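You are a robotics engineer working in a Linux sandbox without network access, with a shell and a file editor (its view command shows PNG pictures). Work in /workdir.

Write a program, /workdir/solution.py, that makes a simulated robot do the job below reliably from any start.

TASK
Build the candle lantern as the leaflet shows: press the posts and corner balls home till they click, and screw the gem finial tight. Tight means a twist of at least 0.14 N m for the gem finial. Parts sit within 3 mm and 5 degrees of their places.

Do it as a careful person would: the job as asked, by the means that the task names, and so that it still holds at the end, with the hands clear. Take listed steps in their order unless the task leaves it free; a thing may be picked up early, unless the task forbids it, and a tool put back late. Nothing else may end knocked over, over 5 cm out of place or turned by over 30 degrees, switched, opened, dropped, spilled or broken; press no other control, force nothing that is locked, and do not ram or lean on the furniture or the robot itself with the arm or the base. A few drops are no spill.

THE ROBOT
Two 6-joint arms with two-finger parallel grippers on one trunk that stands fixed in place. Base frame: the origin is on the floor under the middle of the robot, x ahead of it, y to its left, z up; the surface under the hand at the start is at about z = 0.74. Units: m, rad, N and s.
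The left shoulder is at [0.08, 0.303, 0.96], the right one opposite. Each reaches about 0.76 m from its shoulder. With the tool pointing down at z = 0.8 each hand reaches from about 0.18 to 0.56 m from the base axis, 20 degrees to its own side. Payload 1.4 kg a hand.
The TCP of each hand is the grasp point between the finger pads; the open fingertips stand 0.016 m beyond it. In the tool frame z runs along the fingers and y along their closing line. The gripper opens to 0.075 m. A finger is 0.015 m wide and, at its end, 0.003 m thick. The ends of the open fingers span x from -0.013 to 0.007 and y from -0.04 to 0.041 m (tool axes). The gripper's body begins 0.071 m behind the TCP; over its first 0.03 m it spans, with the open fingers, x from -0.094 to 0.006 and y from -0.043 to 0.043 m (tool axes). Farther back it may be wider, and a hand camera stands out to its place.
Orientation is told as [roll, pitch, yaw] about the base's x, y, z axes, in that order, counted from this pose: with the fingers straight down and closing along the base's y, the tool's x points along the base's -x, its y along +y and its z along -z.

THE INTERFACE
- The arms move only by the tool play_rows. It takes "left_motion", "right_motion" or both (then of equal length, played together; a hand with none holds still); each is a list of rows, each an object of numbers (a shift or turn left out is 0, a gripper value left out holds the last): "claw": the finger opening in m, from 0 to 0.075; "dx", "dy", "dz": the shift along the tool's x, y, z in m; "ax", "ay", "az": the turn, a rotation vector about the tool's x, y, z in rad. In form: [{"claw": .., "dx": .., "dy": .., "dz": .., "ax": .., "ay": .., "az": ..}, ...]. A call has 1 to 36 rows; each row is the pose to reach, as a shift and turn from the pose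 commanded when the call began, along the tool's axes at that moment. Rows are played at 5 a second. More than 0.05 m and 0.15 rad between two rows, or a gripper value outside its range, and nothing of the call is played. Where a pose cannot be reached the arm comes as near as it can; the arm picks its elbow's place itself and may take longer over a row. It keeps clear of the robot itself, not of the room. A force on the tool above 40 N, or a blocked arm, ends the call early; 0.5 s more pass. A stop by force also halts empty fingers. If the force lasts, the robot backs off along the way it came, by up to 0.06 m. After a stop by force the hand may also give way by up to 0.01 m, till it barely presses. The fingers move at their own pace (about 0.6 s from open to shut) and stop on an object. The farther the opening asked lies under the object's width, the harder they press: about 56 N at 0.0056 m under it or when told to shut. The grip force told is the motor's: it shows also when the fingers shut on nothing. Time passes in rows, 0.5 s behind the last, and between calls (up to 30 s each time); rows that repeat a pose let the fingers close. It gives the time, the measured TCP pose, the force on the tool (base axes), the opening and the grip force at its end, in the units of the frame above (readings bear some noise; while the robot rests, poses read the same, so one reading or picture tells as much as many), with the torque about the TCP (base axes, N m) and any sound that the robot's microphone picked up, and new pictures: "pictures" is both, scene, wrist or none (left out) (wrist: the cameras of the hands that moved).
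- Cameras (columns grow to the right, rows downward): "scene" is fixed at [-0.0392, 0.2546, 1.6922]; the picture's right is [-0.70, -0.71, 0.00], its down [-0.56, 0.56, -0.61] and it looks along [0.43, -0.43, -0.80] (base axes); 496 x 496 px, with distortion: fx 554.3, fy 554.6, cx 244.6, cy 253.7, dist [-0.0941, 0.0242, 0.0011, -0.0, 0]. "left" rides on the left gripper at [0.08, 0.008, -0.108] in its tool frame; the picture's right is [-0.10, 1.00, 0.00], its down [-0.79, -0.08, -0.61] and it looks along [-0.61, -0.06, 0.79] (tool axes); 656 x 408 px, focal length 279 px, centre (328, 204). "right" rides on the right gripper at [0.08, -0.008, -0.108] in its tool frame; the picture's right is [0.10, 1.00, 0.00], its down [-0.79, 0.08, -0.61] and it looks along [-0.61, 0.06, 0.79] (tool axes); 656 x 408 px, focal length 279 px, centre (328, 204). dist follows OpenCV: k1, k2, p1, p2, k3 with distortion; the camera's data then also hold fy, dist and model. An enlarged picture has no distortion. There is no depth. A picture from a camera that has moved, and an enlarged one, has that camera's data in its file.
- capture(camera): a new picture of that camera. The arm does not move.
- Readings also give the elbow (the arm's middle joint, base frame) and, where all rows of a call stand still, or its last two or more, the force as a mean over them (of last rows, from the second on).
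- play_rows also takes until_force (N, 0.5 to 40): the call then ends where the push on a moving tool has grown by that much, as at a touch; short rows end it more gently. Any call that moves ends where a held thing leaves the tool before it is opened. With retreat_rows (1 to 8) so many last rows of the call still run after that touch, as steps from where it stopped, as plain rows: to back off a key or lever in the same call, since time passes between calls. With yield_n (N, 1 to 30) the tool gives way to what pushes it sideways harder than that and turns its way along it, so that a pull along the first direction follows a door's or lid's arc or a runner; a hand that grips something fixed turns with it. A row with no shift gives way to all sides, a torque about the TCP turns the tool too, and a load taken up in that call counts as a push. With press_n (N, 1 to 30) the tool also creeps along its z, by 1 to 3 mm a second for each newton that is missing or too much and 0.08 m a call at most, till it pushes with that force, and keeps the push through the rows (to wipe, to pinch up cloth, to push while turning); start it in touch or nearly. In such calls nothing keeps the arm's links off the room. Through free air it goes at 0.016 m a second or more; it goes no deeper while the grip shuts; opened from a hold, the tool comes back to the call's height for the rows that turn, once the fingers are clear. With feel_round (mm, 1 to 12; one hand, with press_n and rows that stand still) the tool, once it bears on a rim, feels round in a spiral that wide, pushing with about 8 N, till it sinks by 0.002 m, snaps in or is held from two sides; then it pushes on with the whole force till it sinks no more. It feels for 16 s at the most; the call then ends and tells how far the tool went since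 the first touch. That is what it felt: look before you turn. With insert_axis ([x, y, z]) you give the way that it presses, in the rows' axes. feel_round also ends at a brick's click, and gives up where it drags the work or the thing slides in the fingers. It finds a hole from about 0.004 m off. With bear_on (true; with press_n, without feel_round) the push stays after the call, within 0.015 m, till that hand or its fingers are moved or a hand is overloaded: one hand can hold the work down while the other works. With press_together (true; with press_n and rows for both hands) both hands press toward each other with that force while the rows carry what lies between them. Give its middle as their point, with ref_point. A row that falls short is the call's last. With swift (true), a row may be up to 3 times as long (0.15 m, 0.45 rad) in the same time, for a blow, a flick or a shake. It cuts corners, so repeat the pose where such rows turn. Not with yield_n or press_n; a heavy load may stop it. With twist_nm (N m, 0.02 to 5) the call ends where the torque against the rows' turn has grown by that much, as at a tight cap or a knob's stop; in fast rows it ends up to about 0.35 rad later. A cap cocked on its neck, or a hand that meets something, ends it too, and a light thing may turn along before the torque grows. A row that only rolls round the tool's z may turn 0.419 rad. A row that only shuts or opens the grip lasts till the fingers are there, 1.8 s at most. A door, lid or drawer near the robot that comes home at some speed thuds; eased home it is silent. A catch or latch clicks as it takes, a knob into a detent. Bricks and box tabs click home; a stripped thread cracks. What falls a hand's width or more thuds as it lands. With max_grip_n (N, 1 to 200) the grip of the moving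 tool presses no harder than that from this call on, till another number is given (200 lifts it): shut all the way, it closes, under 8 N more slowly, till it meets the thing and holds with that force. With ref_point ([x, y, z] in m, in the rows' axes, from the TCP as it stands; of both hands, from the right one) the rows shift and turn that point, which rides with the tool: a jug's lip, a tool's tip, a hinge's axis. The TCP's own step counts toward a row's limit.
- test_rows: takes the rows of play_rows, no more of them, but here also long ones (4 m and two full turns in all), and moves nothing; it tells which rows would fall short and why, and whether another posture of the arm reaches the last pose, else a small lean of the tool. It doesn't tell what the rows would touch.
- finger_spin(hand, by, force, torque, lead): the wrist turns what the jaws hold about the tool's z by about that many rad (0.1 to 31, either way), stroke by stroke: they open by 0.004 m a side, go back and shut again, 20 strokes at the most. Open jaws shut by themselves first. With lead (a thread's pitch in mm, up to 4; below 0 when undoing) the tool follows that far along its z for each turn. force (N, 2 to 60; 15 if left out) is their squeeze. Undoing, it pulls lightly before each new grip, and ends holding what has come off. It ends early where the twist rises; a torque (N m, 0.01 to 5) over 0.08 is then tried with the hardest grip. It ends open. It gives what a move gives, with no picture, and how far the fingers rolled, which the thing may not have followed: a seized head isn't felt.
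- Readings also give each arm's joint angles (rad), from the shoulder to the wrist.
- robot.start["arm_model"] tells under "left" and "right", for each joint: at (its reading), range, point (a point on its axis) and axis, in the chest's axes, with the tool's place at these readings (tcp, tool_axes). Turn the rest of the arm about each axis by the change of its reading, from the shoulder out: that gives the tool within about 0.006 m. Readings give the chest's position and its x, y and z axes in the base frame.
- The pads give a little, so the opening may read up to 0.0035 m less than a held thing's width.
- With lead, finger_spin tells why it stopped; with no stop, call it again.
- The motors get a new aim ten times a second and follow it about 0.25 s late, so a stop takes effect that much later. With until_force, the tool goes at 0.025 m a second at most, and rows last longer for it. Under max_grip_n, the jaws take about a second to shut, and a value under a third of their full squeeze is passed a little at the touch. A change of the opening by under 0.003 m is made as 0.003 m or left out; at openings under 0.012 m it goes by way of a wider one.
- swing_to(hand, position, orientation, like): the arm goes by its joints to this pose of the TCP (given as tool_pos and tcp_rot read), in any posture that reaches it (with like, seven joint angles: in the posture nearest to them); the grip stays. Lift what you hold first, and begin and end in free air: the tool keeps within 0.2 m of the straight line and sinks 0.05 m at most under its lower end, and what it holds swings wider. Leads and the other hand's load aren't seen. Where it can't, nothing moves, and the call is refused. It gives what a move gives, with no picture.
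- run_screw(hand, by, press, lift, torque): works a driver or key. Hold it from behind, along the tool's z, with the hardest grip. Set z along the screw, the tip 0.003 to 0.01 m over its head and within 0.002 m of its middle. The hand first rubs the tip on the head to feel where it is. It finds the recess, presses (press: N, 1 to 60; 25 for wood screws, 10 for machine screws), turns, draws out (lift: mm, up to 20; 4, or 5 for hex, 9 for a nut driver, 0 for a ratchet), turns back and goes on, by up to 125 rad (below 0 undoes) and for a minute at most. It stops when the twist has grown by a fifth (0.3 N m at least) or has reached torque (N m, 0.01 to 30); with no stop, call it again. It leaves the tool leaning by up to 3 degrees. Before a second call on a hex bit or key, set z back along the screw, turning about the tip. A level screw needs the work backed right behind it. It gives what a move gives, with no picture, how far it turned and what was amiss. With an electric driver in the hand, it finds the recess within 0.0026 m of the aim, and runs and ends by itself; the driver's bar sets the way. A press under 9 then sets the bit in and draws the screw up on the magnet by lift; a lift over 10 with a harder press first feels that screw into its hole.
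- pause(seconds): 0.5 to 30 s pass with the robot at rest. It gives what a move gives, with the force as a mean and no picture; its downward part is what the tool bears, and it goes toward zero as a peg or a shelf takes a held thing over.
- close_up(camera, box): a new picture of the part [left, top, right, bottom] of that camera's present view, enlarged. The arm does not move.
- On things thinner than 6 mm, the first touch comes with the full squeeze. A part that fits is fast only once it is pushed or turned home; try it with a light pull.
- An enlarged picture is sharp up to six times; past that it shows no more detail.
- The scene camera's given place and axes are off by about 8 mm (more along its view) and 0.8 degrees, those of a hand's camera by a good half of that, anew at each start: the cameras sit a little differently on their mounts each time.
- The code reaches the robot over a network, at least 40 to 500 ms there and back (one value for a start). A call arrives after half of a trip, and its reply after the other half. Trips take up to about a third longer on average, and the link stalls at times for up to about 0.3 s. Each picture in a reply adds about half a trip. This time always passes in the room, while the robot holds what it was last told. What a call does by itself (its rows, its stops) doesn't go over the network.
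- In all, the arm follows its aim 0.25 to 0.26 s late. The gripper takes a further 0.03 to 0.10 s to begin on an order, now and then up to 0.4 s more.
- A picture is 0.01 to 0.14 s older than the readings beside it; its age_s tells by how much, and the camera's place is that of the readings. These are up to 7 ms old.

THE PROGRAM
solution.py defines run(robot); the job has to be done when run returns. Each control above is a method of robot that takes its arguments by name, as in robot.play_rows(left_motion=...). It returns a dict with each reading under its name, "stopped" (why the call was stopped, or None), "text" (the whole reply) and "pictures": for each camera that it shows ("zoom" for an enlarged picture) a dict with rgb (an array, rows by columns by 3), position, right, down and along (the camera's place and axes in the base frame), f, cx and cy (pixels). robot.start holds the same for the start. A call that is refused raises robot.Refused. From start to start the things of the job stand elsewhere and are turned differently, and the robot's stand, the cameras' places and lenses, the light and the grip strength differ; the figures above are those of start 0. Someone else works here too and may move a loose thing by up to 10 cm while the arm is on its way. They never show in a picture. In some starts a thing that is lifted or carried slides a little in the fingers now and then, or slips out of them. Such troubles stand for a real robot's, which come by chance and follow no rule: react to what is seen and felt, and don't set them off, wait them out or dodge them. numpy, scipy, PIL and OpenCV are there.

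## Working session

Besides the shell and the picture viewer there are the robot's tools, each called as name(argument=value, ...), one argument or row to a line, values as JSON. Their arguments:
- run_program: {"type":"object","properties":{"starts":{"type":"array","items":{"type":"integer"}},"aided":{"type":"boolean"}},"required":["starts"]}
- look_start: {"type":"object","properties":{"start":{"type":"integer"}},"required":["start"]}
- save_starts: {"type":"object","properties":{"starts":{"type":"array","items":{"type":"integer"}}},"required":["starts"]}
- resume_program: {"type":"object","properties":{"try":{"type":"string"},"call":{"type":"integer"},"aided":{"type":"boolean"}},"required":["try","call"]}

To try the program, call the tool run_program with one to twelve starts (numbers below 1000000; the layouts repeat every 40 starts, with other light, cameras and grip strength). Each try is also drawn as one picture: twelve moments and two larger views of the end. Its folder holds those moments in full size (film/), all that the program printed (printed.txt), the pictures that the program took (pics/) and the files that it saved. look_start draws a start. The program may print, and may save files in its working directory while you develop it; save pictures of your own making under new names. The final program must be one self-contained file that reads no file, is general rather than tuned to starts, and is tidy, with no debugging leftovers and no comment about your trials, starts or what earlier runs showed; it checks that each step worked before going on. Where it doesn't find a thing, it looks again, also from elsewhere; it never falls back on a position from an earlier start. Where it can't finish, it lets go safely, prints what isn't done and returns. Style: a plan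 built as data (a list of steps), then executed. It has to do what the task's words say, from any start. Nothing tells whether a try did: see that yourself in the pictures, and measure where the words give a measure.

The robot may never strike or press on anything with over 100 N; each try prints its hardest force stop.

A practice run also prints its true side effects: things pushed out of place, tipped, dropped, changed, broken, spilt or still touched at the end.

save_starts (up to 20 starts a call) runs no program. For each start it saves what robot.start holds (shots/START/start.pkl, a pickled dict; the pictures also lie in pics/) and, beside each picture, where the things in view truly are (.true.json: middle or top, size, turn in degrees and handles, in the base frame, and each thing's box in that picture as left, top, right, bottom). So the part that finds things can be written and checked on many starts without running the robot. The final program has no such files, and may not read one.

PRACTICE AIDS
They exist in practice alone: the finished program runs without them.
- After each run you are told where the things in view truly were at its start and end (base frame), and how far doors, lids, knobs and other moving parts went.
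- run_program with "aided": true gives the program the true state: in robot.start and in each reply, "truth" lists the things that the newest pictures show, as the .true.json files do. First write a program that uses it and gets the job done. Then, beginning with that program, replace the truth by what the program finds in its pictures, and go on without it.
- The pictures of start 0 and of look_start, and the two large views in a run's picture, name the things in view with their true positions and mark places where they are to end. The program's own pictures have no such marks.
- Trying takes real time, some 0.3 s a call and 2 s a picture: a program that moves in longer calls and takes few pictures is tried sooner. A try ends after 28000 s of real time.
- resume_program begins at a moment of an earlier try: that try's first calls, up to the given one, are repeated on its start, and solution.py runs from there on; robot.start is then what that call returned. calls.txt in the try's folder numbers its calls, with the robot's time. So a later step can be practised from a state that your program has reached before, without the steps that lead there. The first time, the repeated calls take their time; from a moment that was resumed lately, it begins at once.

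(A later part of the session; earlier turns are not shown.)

View /workdir/tmp/a.png

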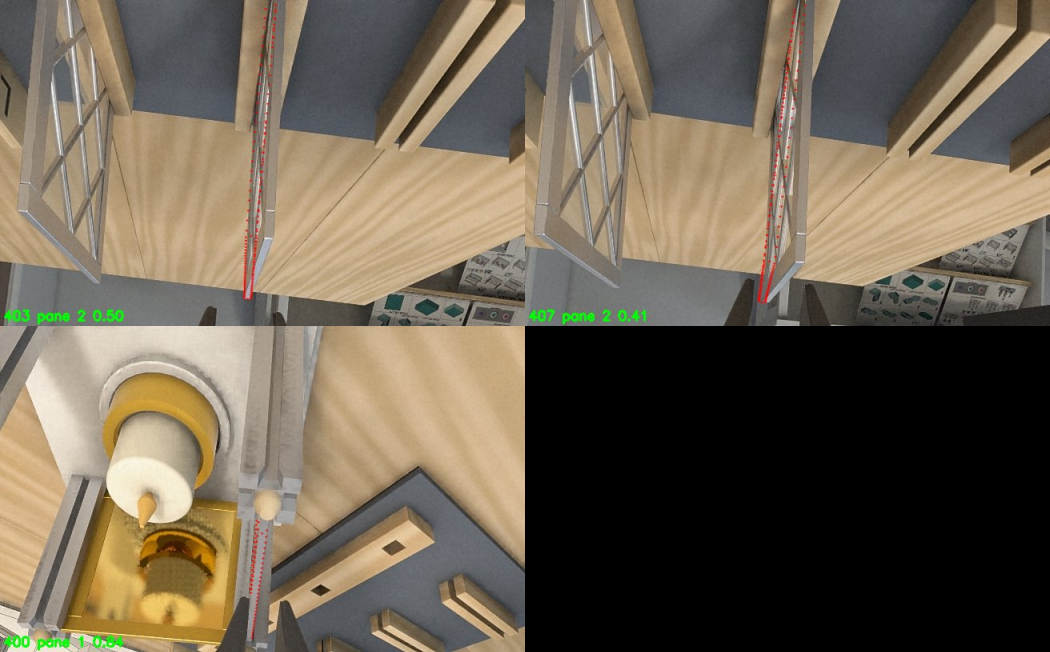

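```bash
cd /workdir; ls; wc -l src/*.py; cat dev/build.sh
```

```text
dev
log.txt
mont.py
pics
runs
shots
solution.py
src
start0
tmp
    94 src/a_geom.py
   138 src/b_shape.py
   183 src/c_parts.py
   303 src/d_vision.py
    79 src/e_kin.py
   106 src/f_belief.py
   204 src/g_arm.py
   140 src/h_room.py
   277 src/i_station.py
   117 src/j_grasps.py
   381 src/k_skills.py
    73 src/l_plan.py
  2095 total
#!/bin/bash
# build.sh [dev-main]: solution.py from the modules (+ hook and a dev main)
cd /workdir
if [ -n "$1" ]; then cat src/*.py dev/hook.py dev/$1.py > solution.py; else cat src/*.py > solution.py; fi
python -c "import solution" && wc -l solution.py; rm -rf __pycache__
```

```bash
cd /workdir; cat src/a_geom.py src/c_parts.py
```

```text
import collections
import functools
import itertools
import math

import cv2
import numpy as np
from scipy.linalg import block_diag
from scipy.sparse.csgraph import dijkstra
from scipy.spatial import ConvexHull
from scipy.spatial.transform import Rotation

# ---------------------------------------------------------------------------
# Poses
# ---------------------------------------------------------------------------

MM = 0.001
DEG = math.pi / 180
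UP = np.array([0.0, 0.0, 1.0])
FINGERS_DOWN = np.diag([-1.0, 1.0, -1.0])


def unit(v):
    v = np.asarray(v, float)
    return v / np.maximum(np.linalg.norm(v, axis=-1, keepdims=True), 1e-12)


def turn(vector):
    return cv2.Rodrigues(np.asarray(vector, float))[0]


def turn_of(R):
    return Rotation.from_matrix(R).as_rotvec()


def pose(p=(0, 0, 0), R=None):
    T = np.eye(4)
    T[:3, 3] = p
    if R is not None:
        T[:3, :3] = R
    return T


def yawed(angle):
    return pose(R=turn(UP * angle))


def inv(T):
    return pose(-T[:3, :3].T @ T[:3, 3], T[:3, :3].T)


def moved(T, points):
    return np.asarray(points, float) @ T[:3, :3].T + T[:3, 3]


def raised(T, height):
    return pose(UP * height) @ T


def swivelled(angle, point):
    """A turn of the room about the vertical through a point."""
    return pose(point) @ yawed(angle) @ pose(-np.asarray(point))


def nudged(T, step):
    """T shifted by step[:3] and turned by step[3:] about its own origin, in the outer axes."""
    return pose(T[:3, 3] + step[:3], turn(step[3:]) @ T[:3, :3])


def gap(A, B):
    """The step that nudges B onto A."""
    return np.r_[A[:3, 3] - B[:3, 3], turn_of(A[:3, :3] @ B[:3, :3].T)]


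def cross_matrix(v):
    return np.array([[0, -v[2], v[1]], [v[2], 0, -v[0]], [-v[1], v[0], 0]])


def yaw_of(T):
    return math.atan2(T[1, 0] - T[0, 1], T[0, 0] + T[1, 1])


def tilt_of(T):
    return math.acos(np.clip(T[2, 2], -1, 1))


def tool_pose(p, yaw=0.0, tilt=0.0, lean=0.0):
    """Fingers down, then leant about the finger width, tilted away from the camera, and yawed."""
    return pose(p, turn([0, 0, yaw]) @ turn([0, -tilt, 0]) @ turn([lean, 0, 0]) @ FINGERS_DOWN)


def spread(shift, angle):
    """A pose covariance from standard deviations."""
    return np.diag(np.r_[np.broadcast_to(shift, 3), np.broadcast_to(angle, 3)] ** 2)


# ---------------------------------------------------------------------------
# The kit (mm; each part's z is up as it sits in the lantern)
# ---------------------------------------------------------------------------

TABLE = 0.74
MAT = 8 * MM
CORNERS = np.array([(1, 1), (-1, 1), (-1, -1), (1, -1)])
QUARTERS = [turn(UP * k * math.pi / 2) for k in range(4)]
RACK_PLACES = (-102, -34, 34, 102)
X, Y, Z = np.eye(3)


def plinth_shape():
    s = Shape().lathe([(66, 2, 0), (70, 7, 0.5), (66, 11, 0), (66, 20, 1), (0, 20, 0)], 4, ribs=0)
    s.lathe([(66, 20, 0), (31.9, 20, 0.2), (31.9, 25.5, 0.6), (27.1, 25.5, 0.6), (27.1, 20, 0)], ribs=0)
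    for corner in CORNERS:
        s.lathe([(9, 20, 0), (5.3, 20, 2), (5.3, 10, 0)], 4, 50 * corner, ribs=0, dark=1)
    return s.block([(66, 0), (66, 20)], 4).block([(70, 0), (70, 9)], 4).block([(31.9, 20), (31.9, 25.5)])


def cup_shape():
    s = Shape().lathe([(24.5, 0, 0), (26, 1.5, 0.7), (26, 24, 1), (21.1, 24, 1), (19.7, 22, 0.4), (19.7, 4, 0)])
    return s.block([(26, 0), (26, 24)])


def candle_shape():
    s = Shape().lathe([(17.3, 0, 0), (19, 1.7, 1), (19, 46.5, 1), (0, 46.5, 0)])
    s.lathe([(2, 48, 0), (4.3, 53.5, 0), (0.7, 67, 0)])
    return s.block([(19, 0), (19, 46)]).block([(3.5, 46), (0.5, 67)], 4)


def post_shape():
    s = Shape()
    for R in QUARTERS:
        s.line(R @ (9, 9, 0), R @ (9, 9, 100), R @ X, R @ Y)
        for out, side in (R.T[:2], R.T[1::-1]):
            foot, flare, mouth = 9 * out + 2 * side, 9 * out + 2 * side + 96 * Z, 9 * out + 3.5 * side + 100 * Z
            s.line(foot, flare, out, -side, 0.7).line(flare, mouth, out, Z / 2 - side)
            s.line(mouth, 9 * (out + side) + 100 * Z, out, Z, 2).line(mouth, 3.5 * (out + side) + 100 * Z, Z, Z / 2 - side, 2)
            s.line(foot, 9 * (out + side), out, -Z, 2)
        s.solid(np.vstack([box_corners((2, 9), (2, 9), (0, 96)), box_corners((3.5, 9), (3.5, 9), (100,))]) @ R.T)
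    s.lathe([(9, 100, 0), (3.9, 100, 1), (3.9, 105, 0), (2.2, 106.7, 1), (0, 106.7, 0)]).block([(3.9, 100), (3.9, 105), (2.2, 107)])
    s.lathe([(0, -10, 0), (3.5, -10, 1), (5, -8.5, 1), (5, 0, 0)], 4)
    return s.block([(3.5, -10), (5, -8.5), (5, 0)], 4).block([(4, 0), (4, 100)], 4)


def pane_shape():
    s = Shape(3).box((-44, 44), (-1.5, 1.5), (0, 98), 1, 1, 1)
    window = np.array([(-36, 0, 8), (36, 0, 8), (36, 0, 90), (-36, 0, 90)])
    for face, (a, b) in itertools.product((Y, -Y), zip(window, np.roll(window, -1, 0))):
        s.line(a + 1.5 * face, b + 1.5 * face, face, face + 0.01 * (49 * Z - (a + b) / 2), 0.5)
    return s


def frame_shape():
    s = Shape().lathe([(37, 14.3, 0), (37, 0, 0.3), (64, 0, 0.5), (64, 14.3, 1), (37, 14.3, 1), (37, 0, 0)], 4, ribs=0.5)
    for corner, R in zip(CORNERS, QUARTERS):
        s.lathe([(9, 14.3, 0), (2.9, 14.3, 1), (2.9, 20.3, 0), (2, 21.5, 1), (0, 21.5, 0)], 0, 53 * corner)
        s.solid(box_corners((37, 64), (-64, 64), (0, 14)) @ R.T).block([(2.9, 14), (2.9, 21.7)], 4, 53 * corner)
    return s


def ball_shape():
    s = Shape(1).lathe([(3.2, 0, 0), (3.2, -7, 0.5), (4.2, -8, 1), (8.26, -8, 1), (11.5, -2, 0)], ribs=0)
    s.spheres.append((11.5 * MM, -8 * MM))
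    return s.block([(8.26, -8), (11, -3), (11, 3), (8, 8), (3, 11)])


def roof_shape():
    s = Shape().lathe([(0, 0, 0), (40, 0, 0.5), (40, 4, 1), (15, 22, 0.7), (15, 38, 1), (0, 38, 0)], 4)
    s.lathe([(9, 38, 0), (2.4, 38, 1), (2.4, 46, 0), (1.8, 47, 0.5), (0, 47, 0)]).block([(2.2, 38), (2.2, 47)], 4)
    return s.block([(40, 0), (40, 4), (15, 22)], 4).block([(15, 22), (15, 38)], 4).block([(36, -6), (36, 0)], 4)


def finial_shape():
    profile = [(7.8, 0), (13, 5), (13, 16), (7.5, 24)]
    s = Shape(1.5).lathe([(0, 0, 0)] + [(*p, 1) for p in profile] + [(0, 24, 0)], 8)
    return s.lathe([(2.6, 3, 0), (2.6, 0, 2), (7, 0, 0)], ribs=0, dark=-1).block(profile, 8)


def rack_shape():
    """The tray of the walls; its origin is on the table, in the middle of the row of posts."""
    s = Shape(6).box((-143, 150), (-30, 188), (0, 8), ribs=0).box((150, 156), (-30, 188), (0, 32), 0.3, 0, 0.3)
    s.box((-120, 120), (-15.5, 15.5), (8, 20), 0.7)
    for x, side in itertools.product(RACK_PLACES, (1, -1)):
        s.box((x + 2 * side, x + 8 * side)[::side], (76, 164), (8, 20), 0.3, 0.1)
    return s


def tray_shape():
    return Shape(6).box((-145, 145), (-128.5, 128.5), (0, 8), ribs=0).box((145, 151), (-128.5, 128.5), (0, 32), 0.3, 0, 0.3)


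# A finger's sections: z, the x of its back edge, and the y of its inner and outer face.
FINGER = np.array([(16, -6.5, 0, 2.8), (-11, -30, 0.8, 7.6), (-25, -53, 1.7, 13.5), (-35, -95, 2.4, 17.6),
                   (-50, -95, 3, 24)])
FINGER_FRONT = 5.6


@functools.lru_cache(maxsize=None)
def hand_shape(opening):
    """The gripper at an opening in whole tenths of a mm; its edges are those that its own camera sees."""
    s = Shape()
    for side in (1, -1):
        def at(x, y, z):
            return x, side * (y + opening / 20), z
        for a, b, other, weight in (((0, 16), (2.8, 16), Z, 3), ((2.8, 16), (7.6, -11), side * Y, 1),
                                    ((7.6, -11), (19.7, -40), side * Y, 1), ((0, 16), (0.8, -11), -side * Y, 0.3),
                                    ((0.8, -11), (2.7, -40), -side * Y, 0.3)):
            s.line(at(FINGER_FRONT, *a), at(FINGER_FRONT, *b), X, other, weight)
        s.line(at(-6.5, 0, 16), at(-30.3, 0.7, -12), -side * Y, Z - X).line(at(-6.5, 0, 16), at(FINGER_FRONT, 0, 16), -side * Y, Z)
        for pair in zip(FINGER, FINGER[1:]):
            s.solid([at(x, y, z) for z, back, *faces in pair for x in (back, FINGER_FRONT) for y in faces])
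    half = max(46, opening / 20 + 24)
    s.solid(box_corners((-97, 8), (-half, half), (-85, -50))).solid(box_corners((-97, -10), (-33, 33), (-200, -85)))
    return s


@functools.lru_cache(maxsize=None)
def hand_hull(opening):
    """The gripper with its camera, at an opening in whole mm."""
    s = Shape().add(hand_shape(10 * opening), np.eye(4))
    return s.solid(box_corners((64, 104), (-22, 22), (-134, -92))).solid(box_corners((-10, 70), (-10, 10), (-140, -110)))


# Colours as ranges of warmth, (red - blue) / (red + blue), and of brightness relative to the table.
TEAL, GOLD, SLATE = (-1, -0.25, 0.15, 9), (0.36, 1, 0.2, 9), (-0.3, 0.04, 0.2, 0.95)
PALE, GREY = (-0.12, 0.16, 0.66, 9), (-0.15, 0.15, 0.3, 9)


class Kind:
    """spins: how many turns about z look the same (0: round). rests: the tilt, height and roll of each way that it
    can lie. It is gripped along its y, where it is width thick, at one of the pinches (x, y, z, cost), with the
    fingertips reaching depth beyond. entry: how far above its seat it comes clear."""

    def __init__(self, shape, spins, tint, rests=((0, 0),), width=0, pinches=(), depth=0, entry=0, leans=(0,),
                 twists=(0,), core=None):
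        self.shape, self.spins, self.tint, self.width, self.entry = shape, spins, tint, width * MM, entry * MM
        self.rests = [pose(UP * height * MM, turn(Y * tilt * DEG) @ turn(UP * sum(roll) * DEG))
                      for tilt, height, *roll in rests]
        self.corners = np.vstack(shape.corners)
        self.middle = (self.corners.min(0) + self.corners.max(0)) / 2
        self.radius = np.linalg.norm(self.corners - self.middle, axis=1).max()
        inside = np.random.default_rng(0).uniform(self.corners.min(0), self.corners.max(0), (2000, 3))
        self.core = inside[shape.distance(inside) < -MM][:30] if core is None else np.array(core) * MM
        self.turns = np.array([yawed(a) for a in np.linspace(0, 2 * math.pi, spins or 24, endpoint=False)])
        self.pad = np.array([-1, 0, FINGER[0, 0] - depth]) * MM
        self.top = max((pinch[2] * MM for pinch in pinches), default=0) + self.pad[2]
        ways = list(itertools.product(pinches, twists, np.arange(-180, 180, 12), leans))
        self.grasps = np.array([tool_pose(np.array(pinch[:3]) * MM, *np.radians(angles)) @ pose(-self.pad)
                                for pinch, *angles in ways])
        self.awkward = np.array([pinch[3] + (lean / 20) ** 2 for pinch, _, _, lean in ways])

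    def yaws(self, rest, step):
        """The turns about the vertical that are worth telling apart when it lies in this way."""
        upright = abs(rest[2, 2]) > 0.99
        span = {0: 0, 1: 40 * DEG}.get(self.spins, 2 * math.pi / max(self.spins, 1)) if upright else 2 * math.pi
        count = max(1, math.ceil(span / step))
        return (np.arange(count) - count // 2) * span / count


PANE_BORDER = [(x, 0, z) for x in range(-40, 41, 10) for z in (54, 74, 94) if abs(x) == 40 or z == 94]
PANE_PINCHES = [(0, 0, 86, 1), (-14, 0, 76, 0), (14, 0, 76, 0), (-26, 0, 86, 2), (26, 0, 86, 2)]
PLINTH = Kind(plinth_shape(), 4, PALE, ((0, 0),), 63.8, [(0, 0, 23, 0)], 2, 0, twists=(0, 30, 60))
CUP = Kind(cup_shape(), 0, GOLD, ((0, 0), (180, 24), (90, 26)), 52, [(0, 0, 16, 0)], 9, 5)
CANDLE = Kind(candle_shape(), 0, PALE, ((0, 0), (90, 19)), 38, [(0, 0, 33, 0), (0, 0, 14, 0.5)], 9, 21)
POST = Kind(post_shape(), 4, GREY, ((90, 9),), 18, [(0, 0, 78, 0), (0, 0, 89, 1), (0, 0, 45, 3)], 8, 10)
MIRROR, PANE = (Kind(pane_shape(), 2, tint, ((90, 1.5, 90),), 3, PANE_PINCHES, 10, 98, core=PANE_BORDER)
                for tint in (GOLD, GREY))
FRAME = Kind(frame_shape(), 4, PALE, ((0, 0),), 27, [(0, y, z, z / 2 - 4) for y in (50.5, -50.5) for z in (8, 10)], 5, 7)
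BALL = Kind(ball_shape(), 0, GREY, ((0, 9),), 23, [(0, 0, 0, 0)], 4.5, 8, (0, -20, 20))
ROOF = Kind(roof_shape(), 4, (-0.12, 0.16, 0.45, 9), ((0, 6),), 30, [(0, 0, 31, 0)], 6, 7)
FINIAL = Kind(finial_shape(), 8, TEAL, ((0, 0), (180, 24), (90, 13), (124.5, 19.8), (46, 5.6)), 26, [(0, 0, 11, 0)], 6, 3)

POST_HOLES = [pose((x * MM, 0, 20 * MM)) for x in RACK_PLACES]
PANE_SLOTS = [pose((x * MM, 120 * MM, MAT), QUARTERS[1]) for x in RACK_PLACES]
TRAY = Kind(tray_shape(), 1, SLATE)
RACK = Kind(rack_shape(), 1, SLATE, core=list(itertools.product(range(-130, 131, 30), (-24, 30, 55, 178), (8,))))
FULL_RACK = Kind(functools.reduce(lambda shape, hole: shape.add(POST.shape, hole), POST_HOLES, rack_shape()), 1, SLATE,
                 core=RACK.core / MM)
FLAT = (PLINTH, TRAY, RACK, FULL_RACK)
```

```bash
cd /workdir; cat src/e_kin.py src/f_belief.py src/g_arm.py
```

```text
# ---------------------------------------------------------------------------
# Kinematics
# ---------------------------------------------------------------------------

class Chain:
    """One arm's geometry. Joints: swing, shoulder, elbow, wrist pitch, wrist side, roll."""

    def __init__(self, model, chest):
        used = [k for k, axis in enumerate(model["axis"]) if any(axis)]
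        at, limits = np.array(model["at"])[used], np.array(model["range"])[used]
        base, shoulder, elbow, wrist, side, _ = np.array(model["point"])[used] + chest
        axes, reach = np.array(model["tool_axes"]), np.array(model["tcp"]) + chest - wrist
        pitch_axis, side_axis = np.array(model["axis"])[used][[3, 4]]
        link = unit(np.cross(pitch_axis, side_axis))
        link *= np.sign(link @ (side - wrist))
        self.base = np.r_[base[:2], shoulder[2]]
        self.offset = np.linalg.norm((shoulder - base)[:2])
        self.upper, self.fore = np.linalg.norm(elbow - shoulder), np.linalg.norm(wrist - elbow)
        self.link = link @ (side - wrist)
        self.hand = axes @ (reach - self.link * link) * [1, 0, 1]
        self.crook = at[2] - math.acos(unit(elbow - shoulder) @ unit(wrist - elbow))
        half = np.diff(limits, axis=1)[:, 0] / 2
        self.low = np.r_[-2.5, limits[1, 0], self.crook, -half[3:]]
        self.high = np.r_[2.5, limits[1:3, 1], half[3:]]

    def frames(self, q):
        """Joint points (..., 6, 3), joint axes (..., 6, 3) and the tool pose (..., 4, 4)."""
        q = np.asarray(q, float)[..., None]
        swing, shoulder, elbow, pitch, side, roll = np.moveaxis(q, -2, 0)
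        out = np.concatenate([np.cos(swing), np.sin(swing), 0 * swing], -1)
        across = np.cross(UP, out)

        def way(angle):
            return np.sin(angle) * out + np.cos(angle) * UP

        total = shoulder + elbow + pitch
        points = [self.base + 0 * out, self.base + self.offset * out]
        for length, angle in ((self.upper, shoulder), (self.fore, shoulder + elbow - self.crook), (self.link, total)):
            points.append(points[-1] + length * way(angle))
        back = way(total + math.pi / 2)
        z = np.cos(side) * way(total) - np.sin(side) * across
        x = np.cos(roll) * back + np.sin(roll) * np.cross(z, back)
        T = np.zeros(q.shape[:-2] + (4, 4))
        T[..., :3, :] = np.stack([x, np.cross(z, x), z, points[-1] + self.hand[0] * x + self.hand[2] * z], -1)
        T[..., 3, 3] = 1
        return np.stack(points + points[-1:], -2), np.stack([UP + 0 * out, across, across, across, back, z], -2), T

    def tool(self, q):
        return self.frames(q)[2]

    def jacobian(self, q):
        points, axes, T = self.frames(q)
        return np.vstack([np.cross(axes, T[:3, 3] - points).T, axes.T])

    def solve(self, T):
        """Joint angles for tool poses, and the room (rad) to the nearest limit; below 0 is out of reach."""
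        x, z = T[..., :3, 0], T[..., :3, 2]
        hub = T[..., :3, 3] - self.hand[0] * x - self.hand[2] * z - self.base
        swing = np.arctan2(hub[..., 1], hub[..., 0])
        out = np.stack([np.cos(swing), np.sin(swing), 0 * swing], -1)
        side = -np.arcsin(np.clip((z * np.cross(UP, out)).sum(-1), -1, 1))
        total = np.arctan2((z * out).sum(-1), z[..., 2]) % (2 * math.pi)
        back = np.cos(total)[..., None] * out - np.sin(total)[..., None] * UP
        roll = np.arctan2((x * np.cross(z, back)).sum(-1), (x * back).sum(-1))
        far = np.hypot(hub[..., 0], hub[..., 1]) - self.offset - self.link * np.sin(total)
        high = hub[..., 2] - self.link * np.cos(total)
        cosine = (far ** 2 + high ** 2 - self.upper ** 2 - self.fore ** 2) / (2 * self.upper * self.fore)
        bend = np.arccos(np.clip(cosine, -1, 1))
        shoulder = np.arctan2(far, high) - np.arctan2(self.fore * np.sin(bend), self.upper + self.fore * np.cos(bend))
        q = np.stack([swing, shoulder, bend + self.crook, total - shoulder - bend - self.crook, side, roll], -1)
        room = np.minimum(q - self.low, self.high - q)
        room[..., 2] = np.minimum(0.8 * (1 - cosine), self.high[2] - q[..., 2])
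        return q, room.min(-1)


def read_pose(reply, hand):
    return pose(reply[hand + "_tool_pos"], Rotation.from_euler("xyz", reply[hand + "_tcp_rot"]).as_matrix() @ FINGERS_DOWN)


# ---------------------------------------------------------------------------
# What is known: one Gaussian over the arms' errors and the poses of all bodies
# ---------------------------------------------------------------------------

def carry(A, B):
    """Maps a step of pose A to the step of a pose B that is fixed to it."""
    M = np.eye(6)
    M[:3, 3:] = -cross_matrix(B[:3, 3] - A[:3, 3])
    return M


def both(T):
    """Turns a step from the axes of T into the outer axes."""
    return np.kron(np.eye(2), T[:3, :3])


class Belief:
    """Also serves as the room's frame, the parent of all that stands by itself."""

    def __init__(self):
        self.cov, self.owners = np.zeros((0, 0)), []

    def pose(self):
        return np.eye(4)

    def jacobian(self):
        return np.zeros((6, len(self.cov)))

    def add(self, owner, cov):
        self.owners.append(owner)
        self.cov = block_diag(self.cov, cov)
        return slice(len(self.cov) - len(cov), len(self.cov))

    def restate(self, slot, rows, noise):
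        """Makes a slot's errors a linear function of the present ones, plus noise."""
        mixed = rows @ self.cov
        self.cov[slot], self.cov[:, slot] = mixed, mixed.T
        self.cov[slot, slot] = mixed @ rows.T + noise

    def update(self, H, info, pull):
        shared = self.cov @ H.T
        gain = shared @ np.linalg.inv(np.eye(len(H)) + info @ H @ shared)
        self.cov = self.cov - gain @ info @ shared.T
        self.cov = (self.cov + self.cov.T) / 2
        step = gain @ pull
        for owner in self.owners:
            owner.absorb(step[owner.slot])

    def relation(self, body, frame):
        """The Jacobian and covariance of a body's pose as seen from another frame (room axes)."""
        H = body.jacobian() - carry(frame.pose(), body.pose()) @ frame.jacobian()
        return H, H @ self.cov @ H.T


class Body:
    """A rigid thing at pose T in its parent: the room, a hand or another body."""

    def __init__(self, belief, kind=None, name=""):
        self.belief, self.kind, self.name = belief, kind, name
        self.parent, self.T, self.play = None, np.eye(4), None
        self.slot = belief.add(self, np.zeros((6, 6)))

    @property
    def shape(self):
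        return self.kind.shape

    def pose(self):
        return self.parent.pose() @ self.T

    def line(self):
        """The body and all those that it rests in."""
        return [self] + (self.parent.line() if isinstance(self.parent, Body) else [])

    def root(self):
        return self.line()[-1]

    def jacobian(self):
        outer = self.parent.pose()
        J = carry(outer, outer @ self.T) @ self.parent.jacobian()
        J[:, self.slot] += both(outer)
        return J

    def absorb(self, step):
        self.T = nudged(self.T, step)

    def put(self, parent, T, cov, play=None):
        """Starts afresh at T in the parent; play is how far it may shift there unnoticed."""
        self.parent, self.T, self.play = parent, T, cov if play is None else play
        self.belief.restate(self.slot, self.belief.jacobian(), cov)

    def attach(self, parent):
        """Changes the parent and keeps all that is known."""
        rows = both(parent.pose()).T @ self.belief.relation(self, parent)[0]
        self.parent, self.T = parent, inv(parent.pose()) @ self.pose()
        self.belief.restate(self.slot, rows, 0)

    def loosen(self, cov):
        self.belief.cov[self.slot, self.slot] += cov

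    def expect(self, frame, T, deviations):
        """Takes it as measured that the body is at T in a frame, within deviations along T's own axes."""
        there = frame.pose() @ T
        info = both(there) @ np.diag(np.asarray(deviations, float) ** -2) @ both(there).T
        self.belief.update(self.belief.relation(self, frame)[0], info, info @ gap(there, self.pose()))


# ---------------------------------------------------------------------------
# An arm: its readings, its true pose as far as it is known, and its motions
# ---------------------------------------------------------------------------

ROW_KEYS = ("dx", "dy", "dz", "ax", "ay", "az")
WIDEST = 75 * MM
LINK_MASSES = (1.2, 0.8, 0.45, 0.4, 0.4)
STIFFNESS = np.array([80, 80, 80, 10, 10, 10])   # of the joints, N m per rad
WOBBLE = 0.0025
# Mean and deviation of the errors between readings and truth.
JOINT_ERRORS = np.vstack([
    [(0, WOBBLE)] * 6,                                                # what the terms below leave over
    [(0, 0.03)] * 6,                                                  # zero offsets
    [(0, 0), (0.004, 0.002), (0.004, 0.002), (0.014, 0.006), (0.014, 0.006), (0, 0)],  # give under weight
    [(0, 0), (0.002, 0.003), (0.002, 0.003), (0.002, 0.003), (0.002, 0.003), (0, 0)],  # play
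    [(0, 0.005)] * 12])                                               # eccentricity
FRAME_ERRORS = np.vstack([
    [(0, 0.003)] * 3, [(0, 0.008), (-0.014, 0.008), (0, 0.008)],      # the arm's foot
    [(0, 0.002)] * 3, [(0, 0.001)] * 3])                              # link lengths, hand


class Trouble(Exception):
    """A step did not go as planned."""


class Camera(Body):
    def __init__(self, arm):
        super().__init__(arm.belief, name=arm.name)
        first = arm.robot.start["pictures"][arm.name]
        self.lens, self.level = Lens(first), np.percentile(np.mean(first["rgb"], 2), 75)
        self.mount = inv(arm.read) @ self.lens.read_pose
        self.put(arm, self.mount, spread(4 * MM, 0.45 * DEG))

    def shoot(self, points=None, most=6.0):
        """A picture, enlarged around points of the room if any are given."""
        zoom, robot = 1, self.parent.robot
        if points is not None:
            pixels = self.lens.project(moved(inv(self.pose()), points))
            size = np.array([self.lens.width, self.lens.height])
            low, high = np.clip(pixels.min(0), 0, size), np.clip(pixels.max(0), 0, size)
            zoom = min(most, (size / (high - low + 16)).min())
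        if zoom > 1.1:
            corner = np.clip((low + high - size / zoom) / 2, 0, size - size / zoom)
            data = robot.close_up(camera=self.name, box=np.r_[corner, corner + size / zoom].tolist())["pictures"]["zoom"]
        else:
            data = robot.capture(camera=self.name)["pictures"][self.name]
        picture = Picture(data, self.level)
        self.parent.sense(picture.read_pose @ inv(self.mount))
        return picture


class Arm:
    def __init__(self, robot, belief, name):
        self.robot, self.belief, self.name = robot, belief, name
        self.chain = Chain(robot.start["arm_model"][name], np.array(robot.start["chest position"]))
        errors = np.vstack([JOINT_ERRORS, FRAME_ERRORS])
        self.errors, self.slot = errors[:, 0], belief.add(self, np.diag(errors[:, 1] ** 2))
        self.read = self.rest = read_pose(robot.start, name)
        self.q, self.known = self.chain.solve(self.read)[0], None
        self.camera = Camera(self)
        self.held, self.sounds = None, ""
        self.hear(robot.start)

    @property
    def shape(self):
        return hand_shape(max(0, round(self.opening / MM * 10)))

    def truly(self, q):
        """The true tool pose at joint readings q, and its Jacobian by the errors."""
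        points, axes, T = self.chain.frames(q)
        centres = np.vstack([(points[1:4] + points[2:5]) / 2, points[4] + np.outer([0.03, 0.09], T[:3, 2])])
        moments = np.cross(centres[None] - points[:, None], -9.81 * UP) * np.array(LINK_MASSES)[:, None]
        load = (np.triu(np.einsum("jki,ji->jk", moments, axes), -1)).sum(1)
        terms = np.hstack([np.diag(t) for t in (np.ones(6), np.ones(6), load, np.tanh(load / 0.1), np.sin(q), np.cos(q))])
        points, axes, T = self.chain.frames(q + terms @ self.errors[:len(JOINT_ERRORS)])
        shifts = np.hstack([unit(points[2:5] - points[1:4]).T, T[:3, :3]])
        frame = np.hstack([carry(pose(self.chain.base), T), np.vstack([shifts, 0 * shifts])])
        joints = np.vstack([np.cross(axes, T[:3, 3] - points).T, axes.T])
        return nudged(T, frame @ self.errors[len(JOINT_ERRORS):]), np.hstack([joints @ terms, frame])

    def pose(self):
        self.known = self.known or self.truly(self.q)
        return self.known[0]

    def jacobian(self):
        self.pose()
        J = self.belief.jacobian()
        J[:, self.slot] = self.known[1]
        return J

    def absorb(self, step):
        self.errors, self.known = self.errors + step, None

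    def joints_for(self, T):
        """The joint readings at which the tool truly is at T, and their room to the limits."""
        read = T
        for _ in range(3):
            q = self.chain.solve(read)[0]
            read = nudged(self.chain.tool(q), gap(T, self.truly(q)[0]))
        return self.chain.solve(read)

    def posture(self):
        """The joint angles that a flawless arm would have with its tool where this one's truly is."""
        return self.chain.solve(self.pose())[0]

    def spheres(self, claw=None):
        """Spheres in the tool frame that cover the hand and its load."""
        spheres = hand_spheres(round((self.opening if claw is None else claw) / MM))
        load = moved(self.held.T, skin(self.held.kind)) if self.held else np.zeros((0, 3))
        return np.vstack([spheres, np.c_[load, np.zeros(len(load))]])

    def obstacle(self):
        """The hand's shape, with its load, and its pose, and spheres along the arm."""
        joints = self.chain.frames(self.posture())[0]
        limbs = np.vstack([np.linspace(a, b, 7) for a, b in zip(joints[1:4], joints[2:5])])
        hull = Shape().add(hand_hull(round(self.opening / MM)), np.eye(4))
        return hull.add(self.held.shape, self.held.T) if self.held else hull, self.pose(), limbs

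    def sense(self, read):
        q = self.chain.solve(read)[0]
        way = np.linalg.norm(q - self.q)
        keep = math.exp(-way / 0.35 - 0.08 * min(1, way / 0.01))
        wobble = slice(self.slot.start, self.slot.start + 6)
        self.belief.restate(wobble, keep * np.eye(len(self.belief.cov))[wobble], np.eye(6) * (1 - keep ** 2) * WOBBLE ** 2)
        self.errors[:6] *= keep
        self.read, self.q, self.known = read, q, None

    def hear(self, reply):
        self.sense(read_pose(reply, self.name))
        self.opening, self.reply = reply[self.name + "_opening"], reply
        self.force = np.array(reply[self.name + "_force"])
        self.sounds += str(reply.get("heard") or "")
        return reply

    def rows(self, reads, claw=None):
        rows = []
        for read in reads:
            step = inv(self.rest) @ read
            rows.append(dict(zip(ROW_KEYS, np.r_[step[:3, 3], turn_of(step[:3, :3])].tolist())))
            if claw is not None:
                rows[-1]["claw"] = float(np.clip(claw, 0, WIDEST))
        return rows

    def play(self, reads, claw=None, touching=False, **options):
        """Plays poses, given as they would be read, until a call is stopped. Rows count from rest, the pose that the
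        arm takes when nothing holds it back; so in free air each call makes up for the error of the one before."""
        for first in range(0, len(reads), 36):
            batch = reads[first:first + 36]
            stopped = self.hear(self.robot.play_rows(**{self.name + "_motion": self.rows(batch, claw)}, **options))["stopped"]
            self.rest = batch[-1] if touching and not stopped else self.read
            if stopped:
                return stopped

    def reaches(self, poses):
        """Whether the robot agrees to take the tool to these poses, as far as its own body goes."""
        joints = [self.joints_for(T)[0] for T in poses]
        reads = self.chain.tool(np.vstack([np.linspace(self.q, joints[0], 6)[1:-1], joints]))
        return "every row is in reach" in self.robot.test_rows(**{self.name + "_motion": self.rows(reads)})["text"]

    def swing(self, corners, claw=None, pace=1.0):
        """Goes through joint postures, easing in and out."""
        corners = np.vstack([self.q, corners])
        fine = np.vstack([np.linspace(a, b, 40) for a, b in zip(corners, corners[1:])])
        reads = self.chain.tool(fine)
        shifts = np.linalg.norm(np.diff(reads[:, :3, 3], axis=0), axis=1) / 0.036
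        turns = Rotation.from_matrix(reads[1:, :3, :3] @ reads[:-1, :3, :3].transpose(0, 2, 1)).magnitude() / 0.125
        way = np.r_[0, np.cumsum(np.maximum(shifts, turns) / pace)]
        speeds = np.r_[0.5, np.ones(max(0, math.ceil(way[-1] - 1.25))), 0.5, 0.25]
        marks = np.cumsum(speeds) / speeds.sum() * way[-1]
        return self.play(self.chain.tool(np.array([np.interp(marks, way, joint) for joint in fine.T]).T), claw)

    def glide(self, T, stride=12 * MM, claw=None, **options):
        """Takes the tool straight to where it truly is at T."""
        start, step = self.pose(), gap(T, self.pose())
        count = math.ceil(max(np.linalg.norm(step[:3]) / stride, np.linalg.norm(step[3:]) / 0.1, 0.1))
        joints = [self.joints_for(nudged(start, step * (k + 1) / count))[0] for k in range(count)]
        return self.play(self.chain.tool(np.array(joints)), claw, **options)

    def grip(self, claw):
        return self.play([self.rest] * 2, claw, touching=True)

    def bearing(self, q, force, point):
        """The pose to command so that the tool, kept at posture q, pushes straight down at one of its own points."""
        tool = self.chain.tool(q)
        lever = carry(tool, tool @ pose(point))[:3] @ self.chain.jacobian(q)
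        return self.chain.tool(q - force * lever[2] / STIFFNESS)

    def press(self, force, point):
        """Pushes straight down and eases off again."""
        shares = np.r_[np.linspace(0.15, 1, 7), 1, 1, 0.7, 0.4, 0.15, 0.05]
        return self.play([self.bearing(self.q, force * share, point) for share in shares], touching=True)

    def swivel(self, angle, stride, force, point, twist):
        """Turns about the vertical through one of the tool's own points while pushing down on it. Tells whether the
        twist was reached, and how far the tool turned."""
        start, count = self.pose(), math.ceil(abs(angle) / stride)
        tools = [swivelled(angle * (k + 1) / count, moved(start, point)) @ start for k in range(count)]
        stopped = self.play([self.bearing(self.joints_for(T)[0], force, point) for T in tools], touching=True, twist_nm=twist)
        turned = angle / 2 + yaw_of(yawed(-angle / 2) @ self.pose() @ inv(start))
        if not stopped:
            self.play([self.read])
        return "torque" in (stopped or ""), turned
```

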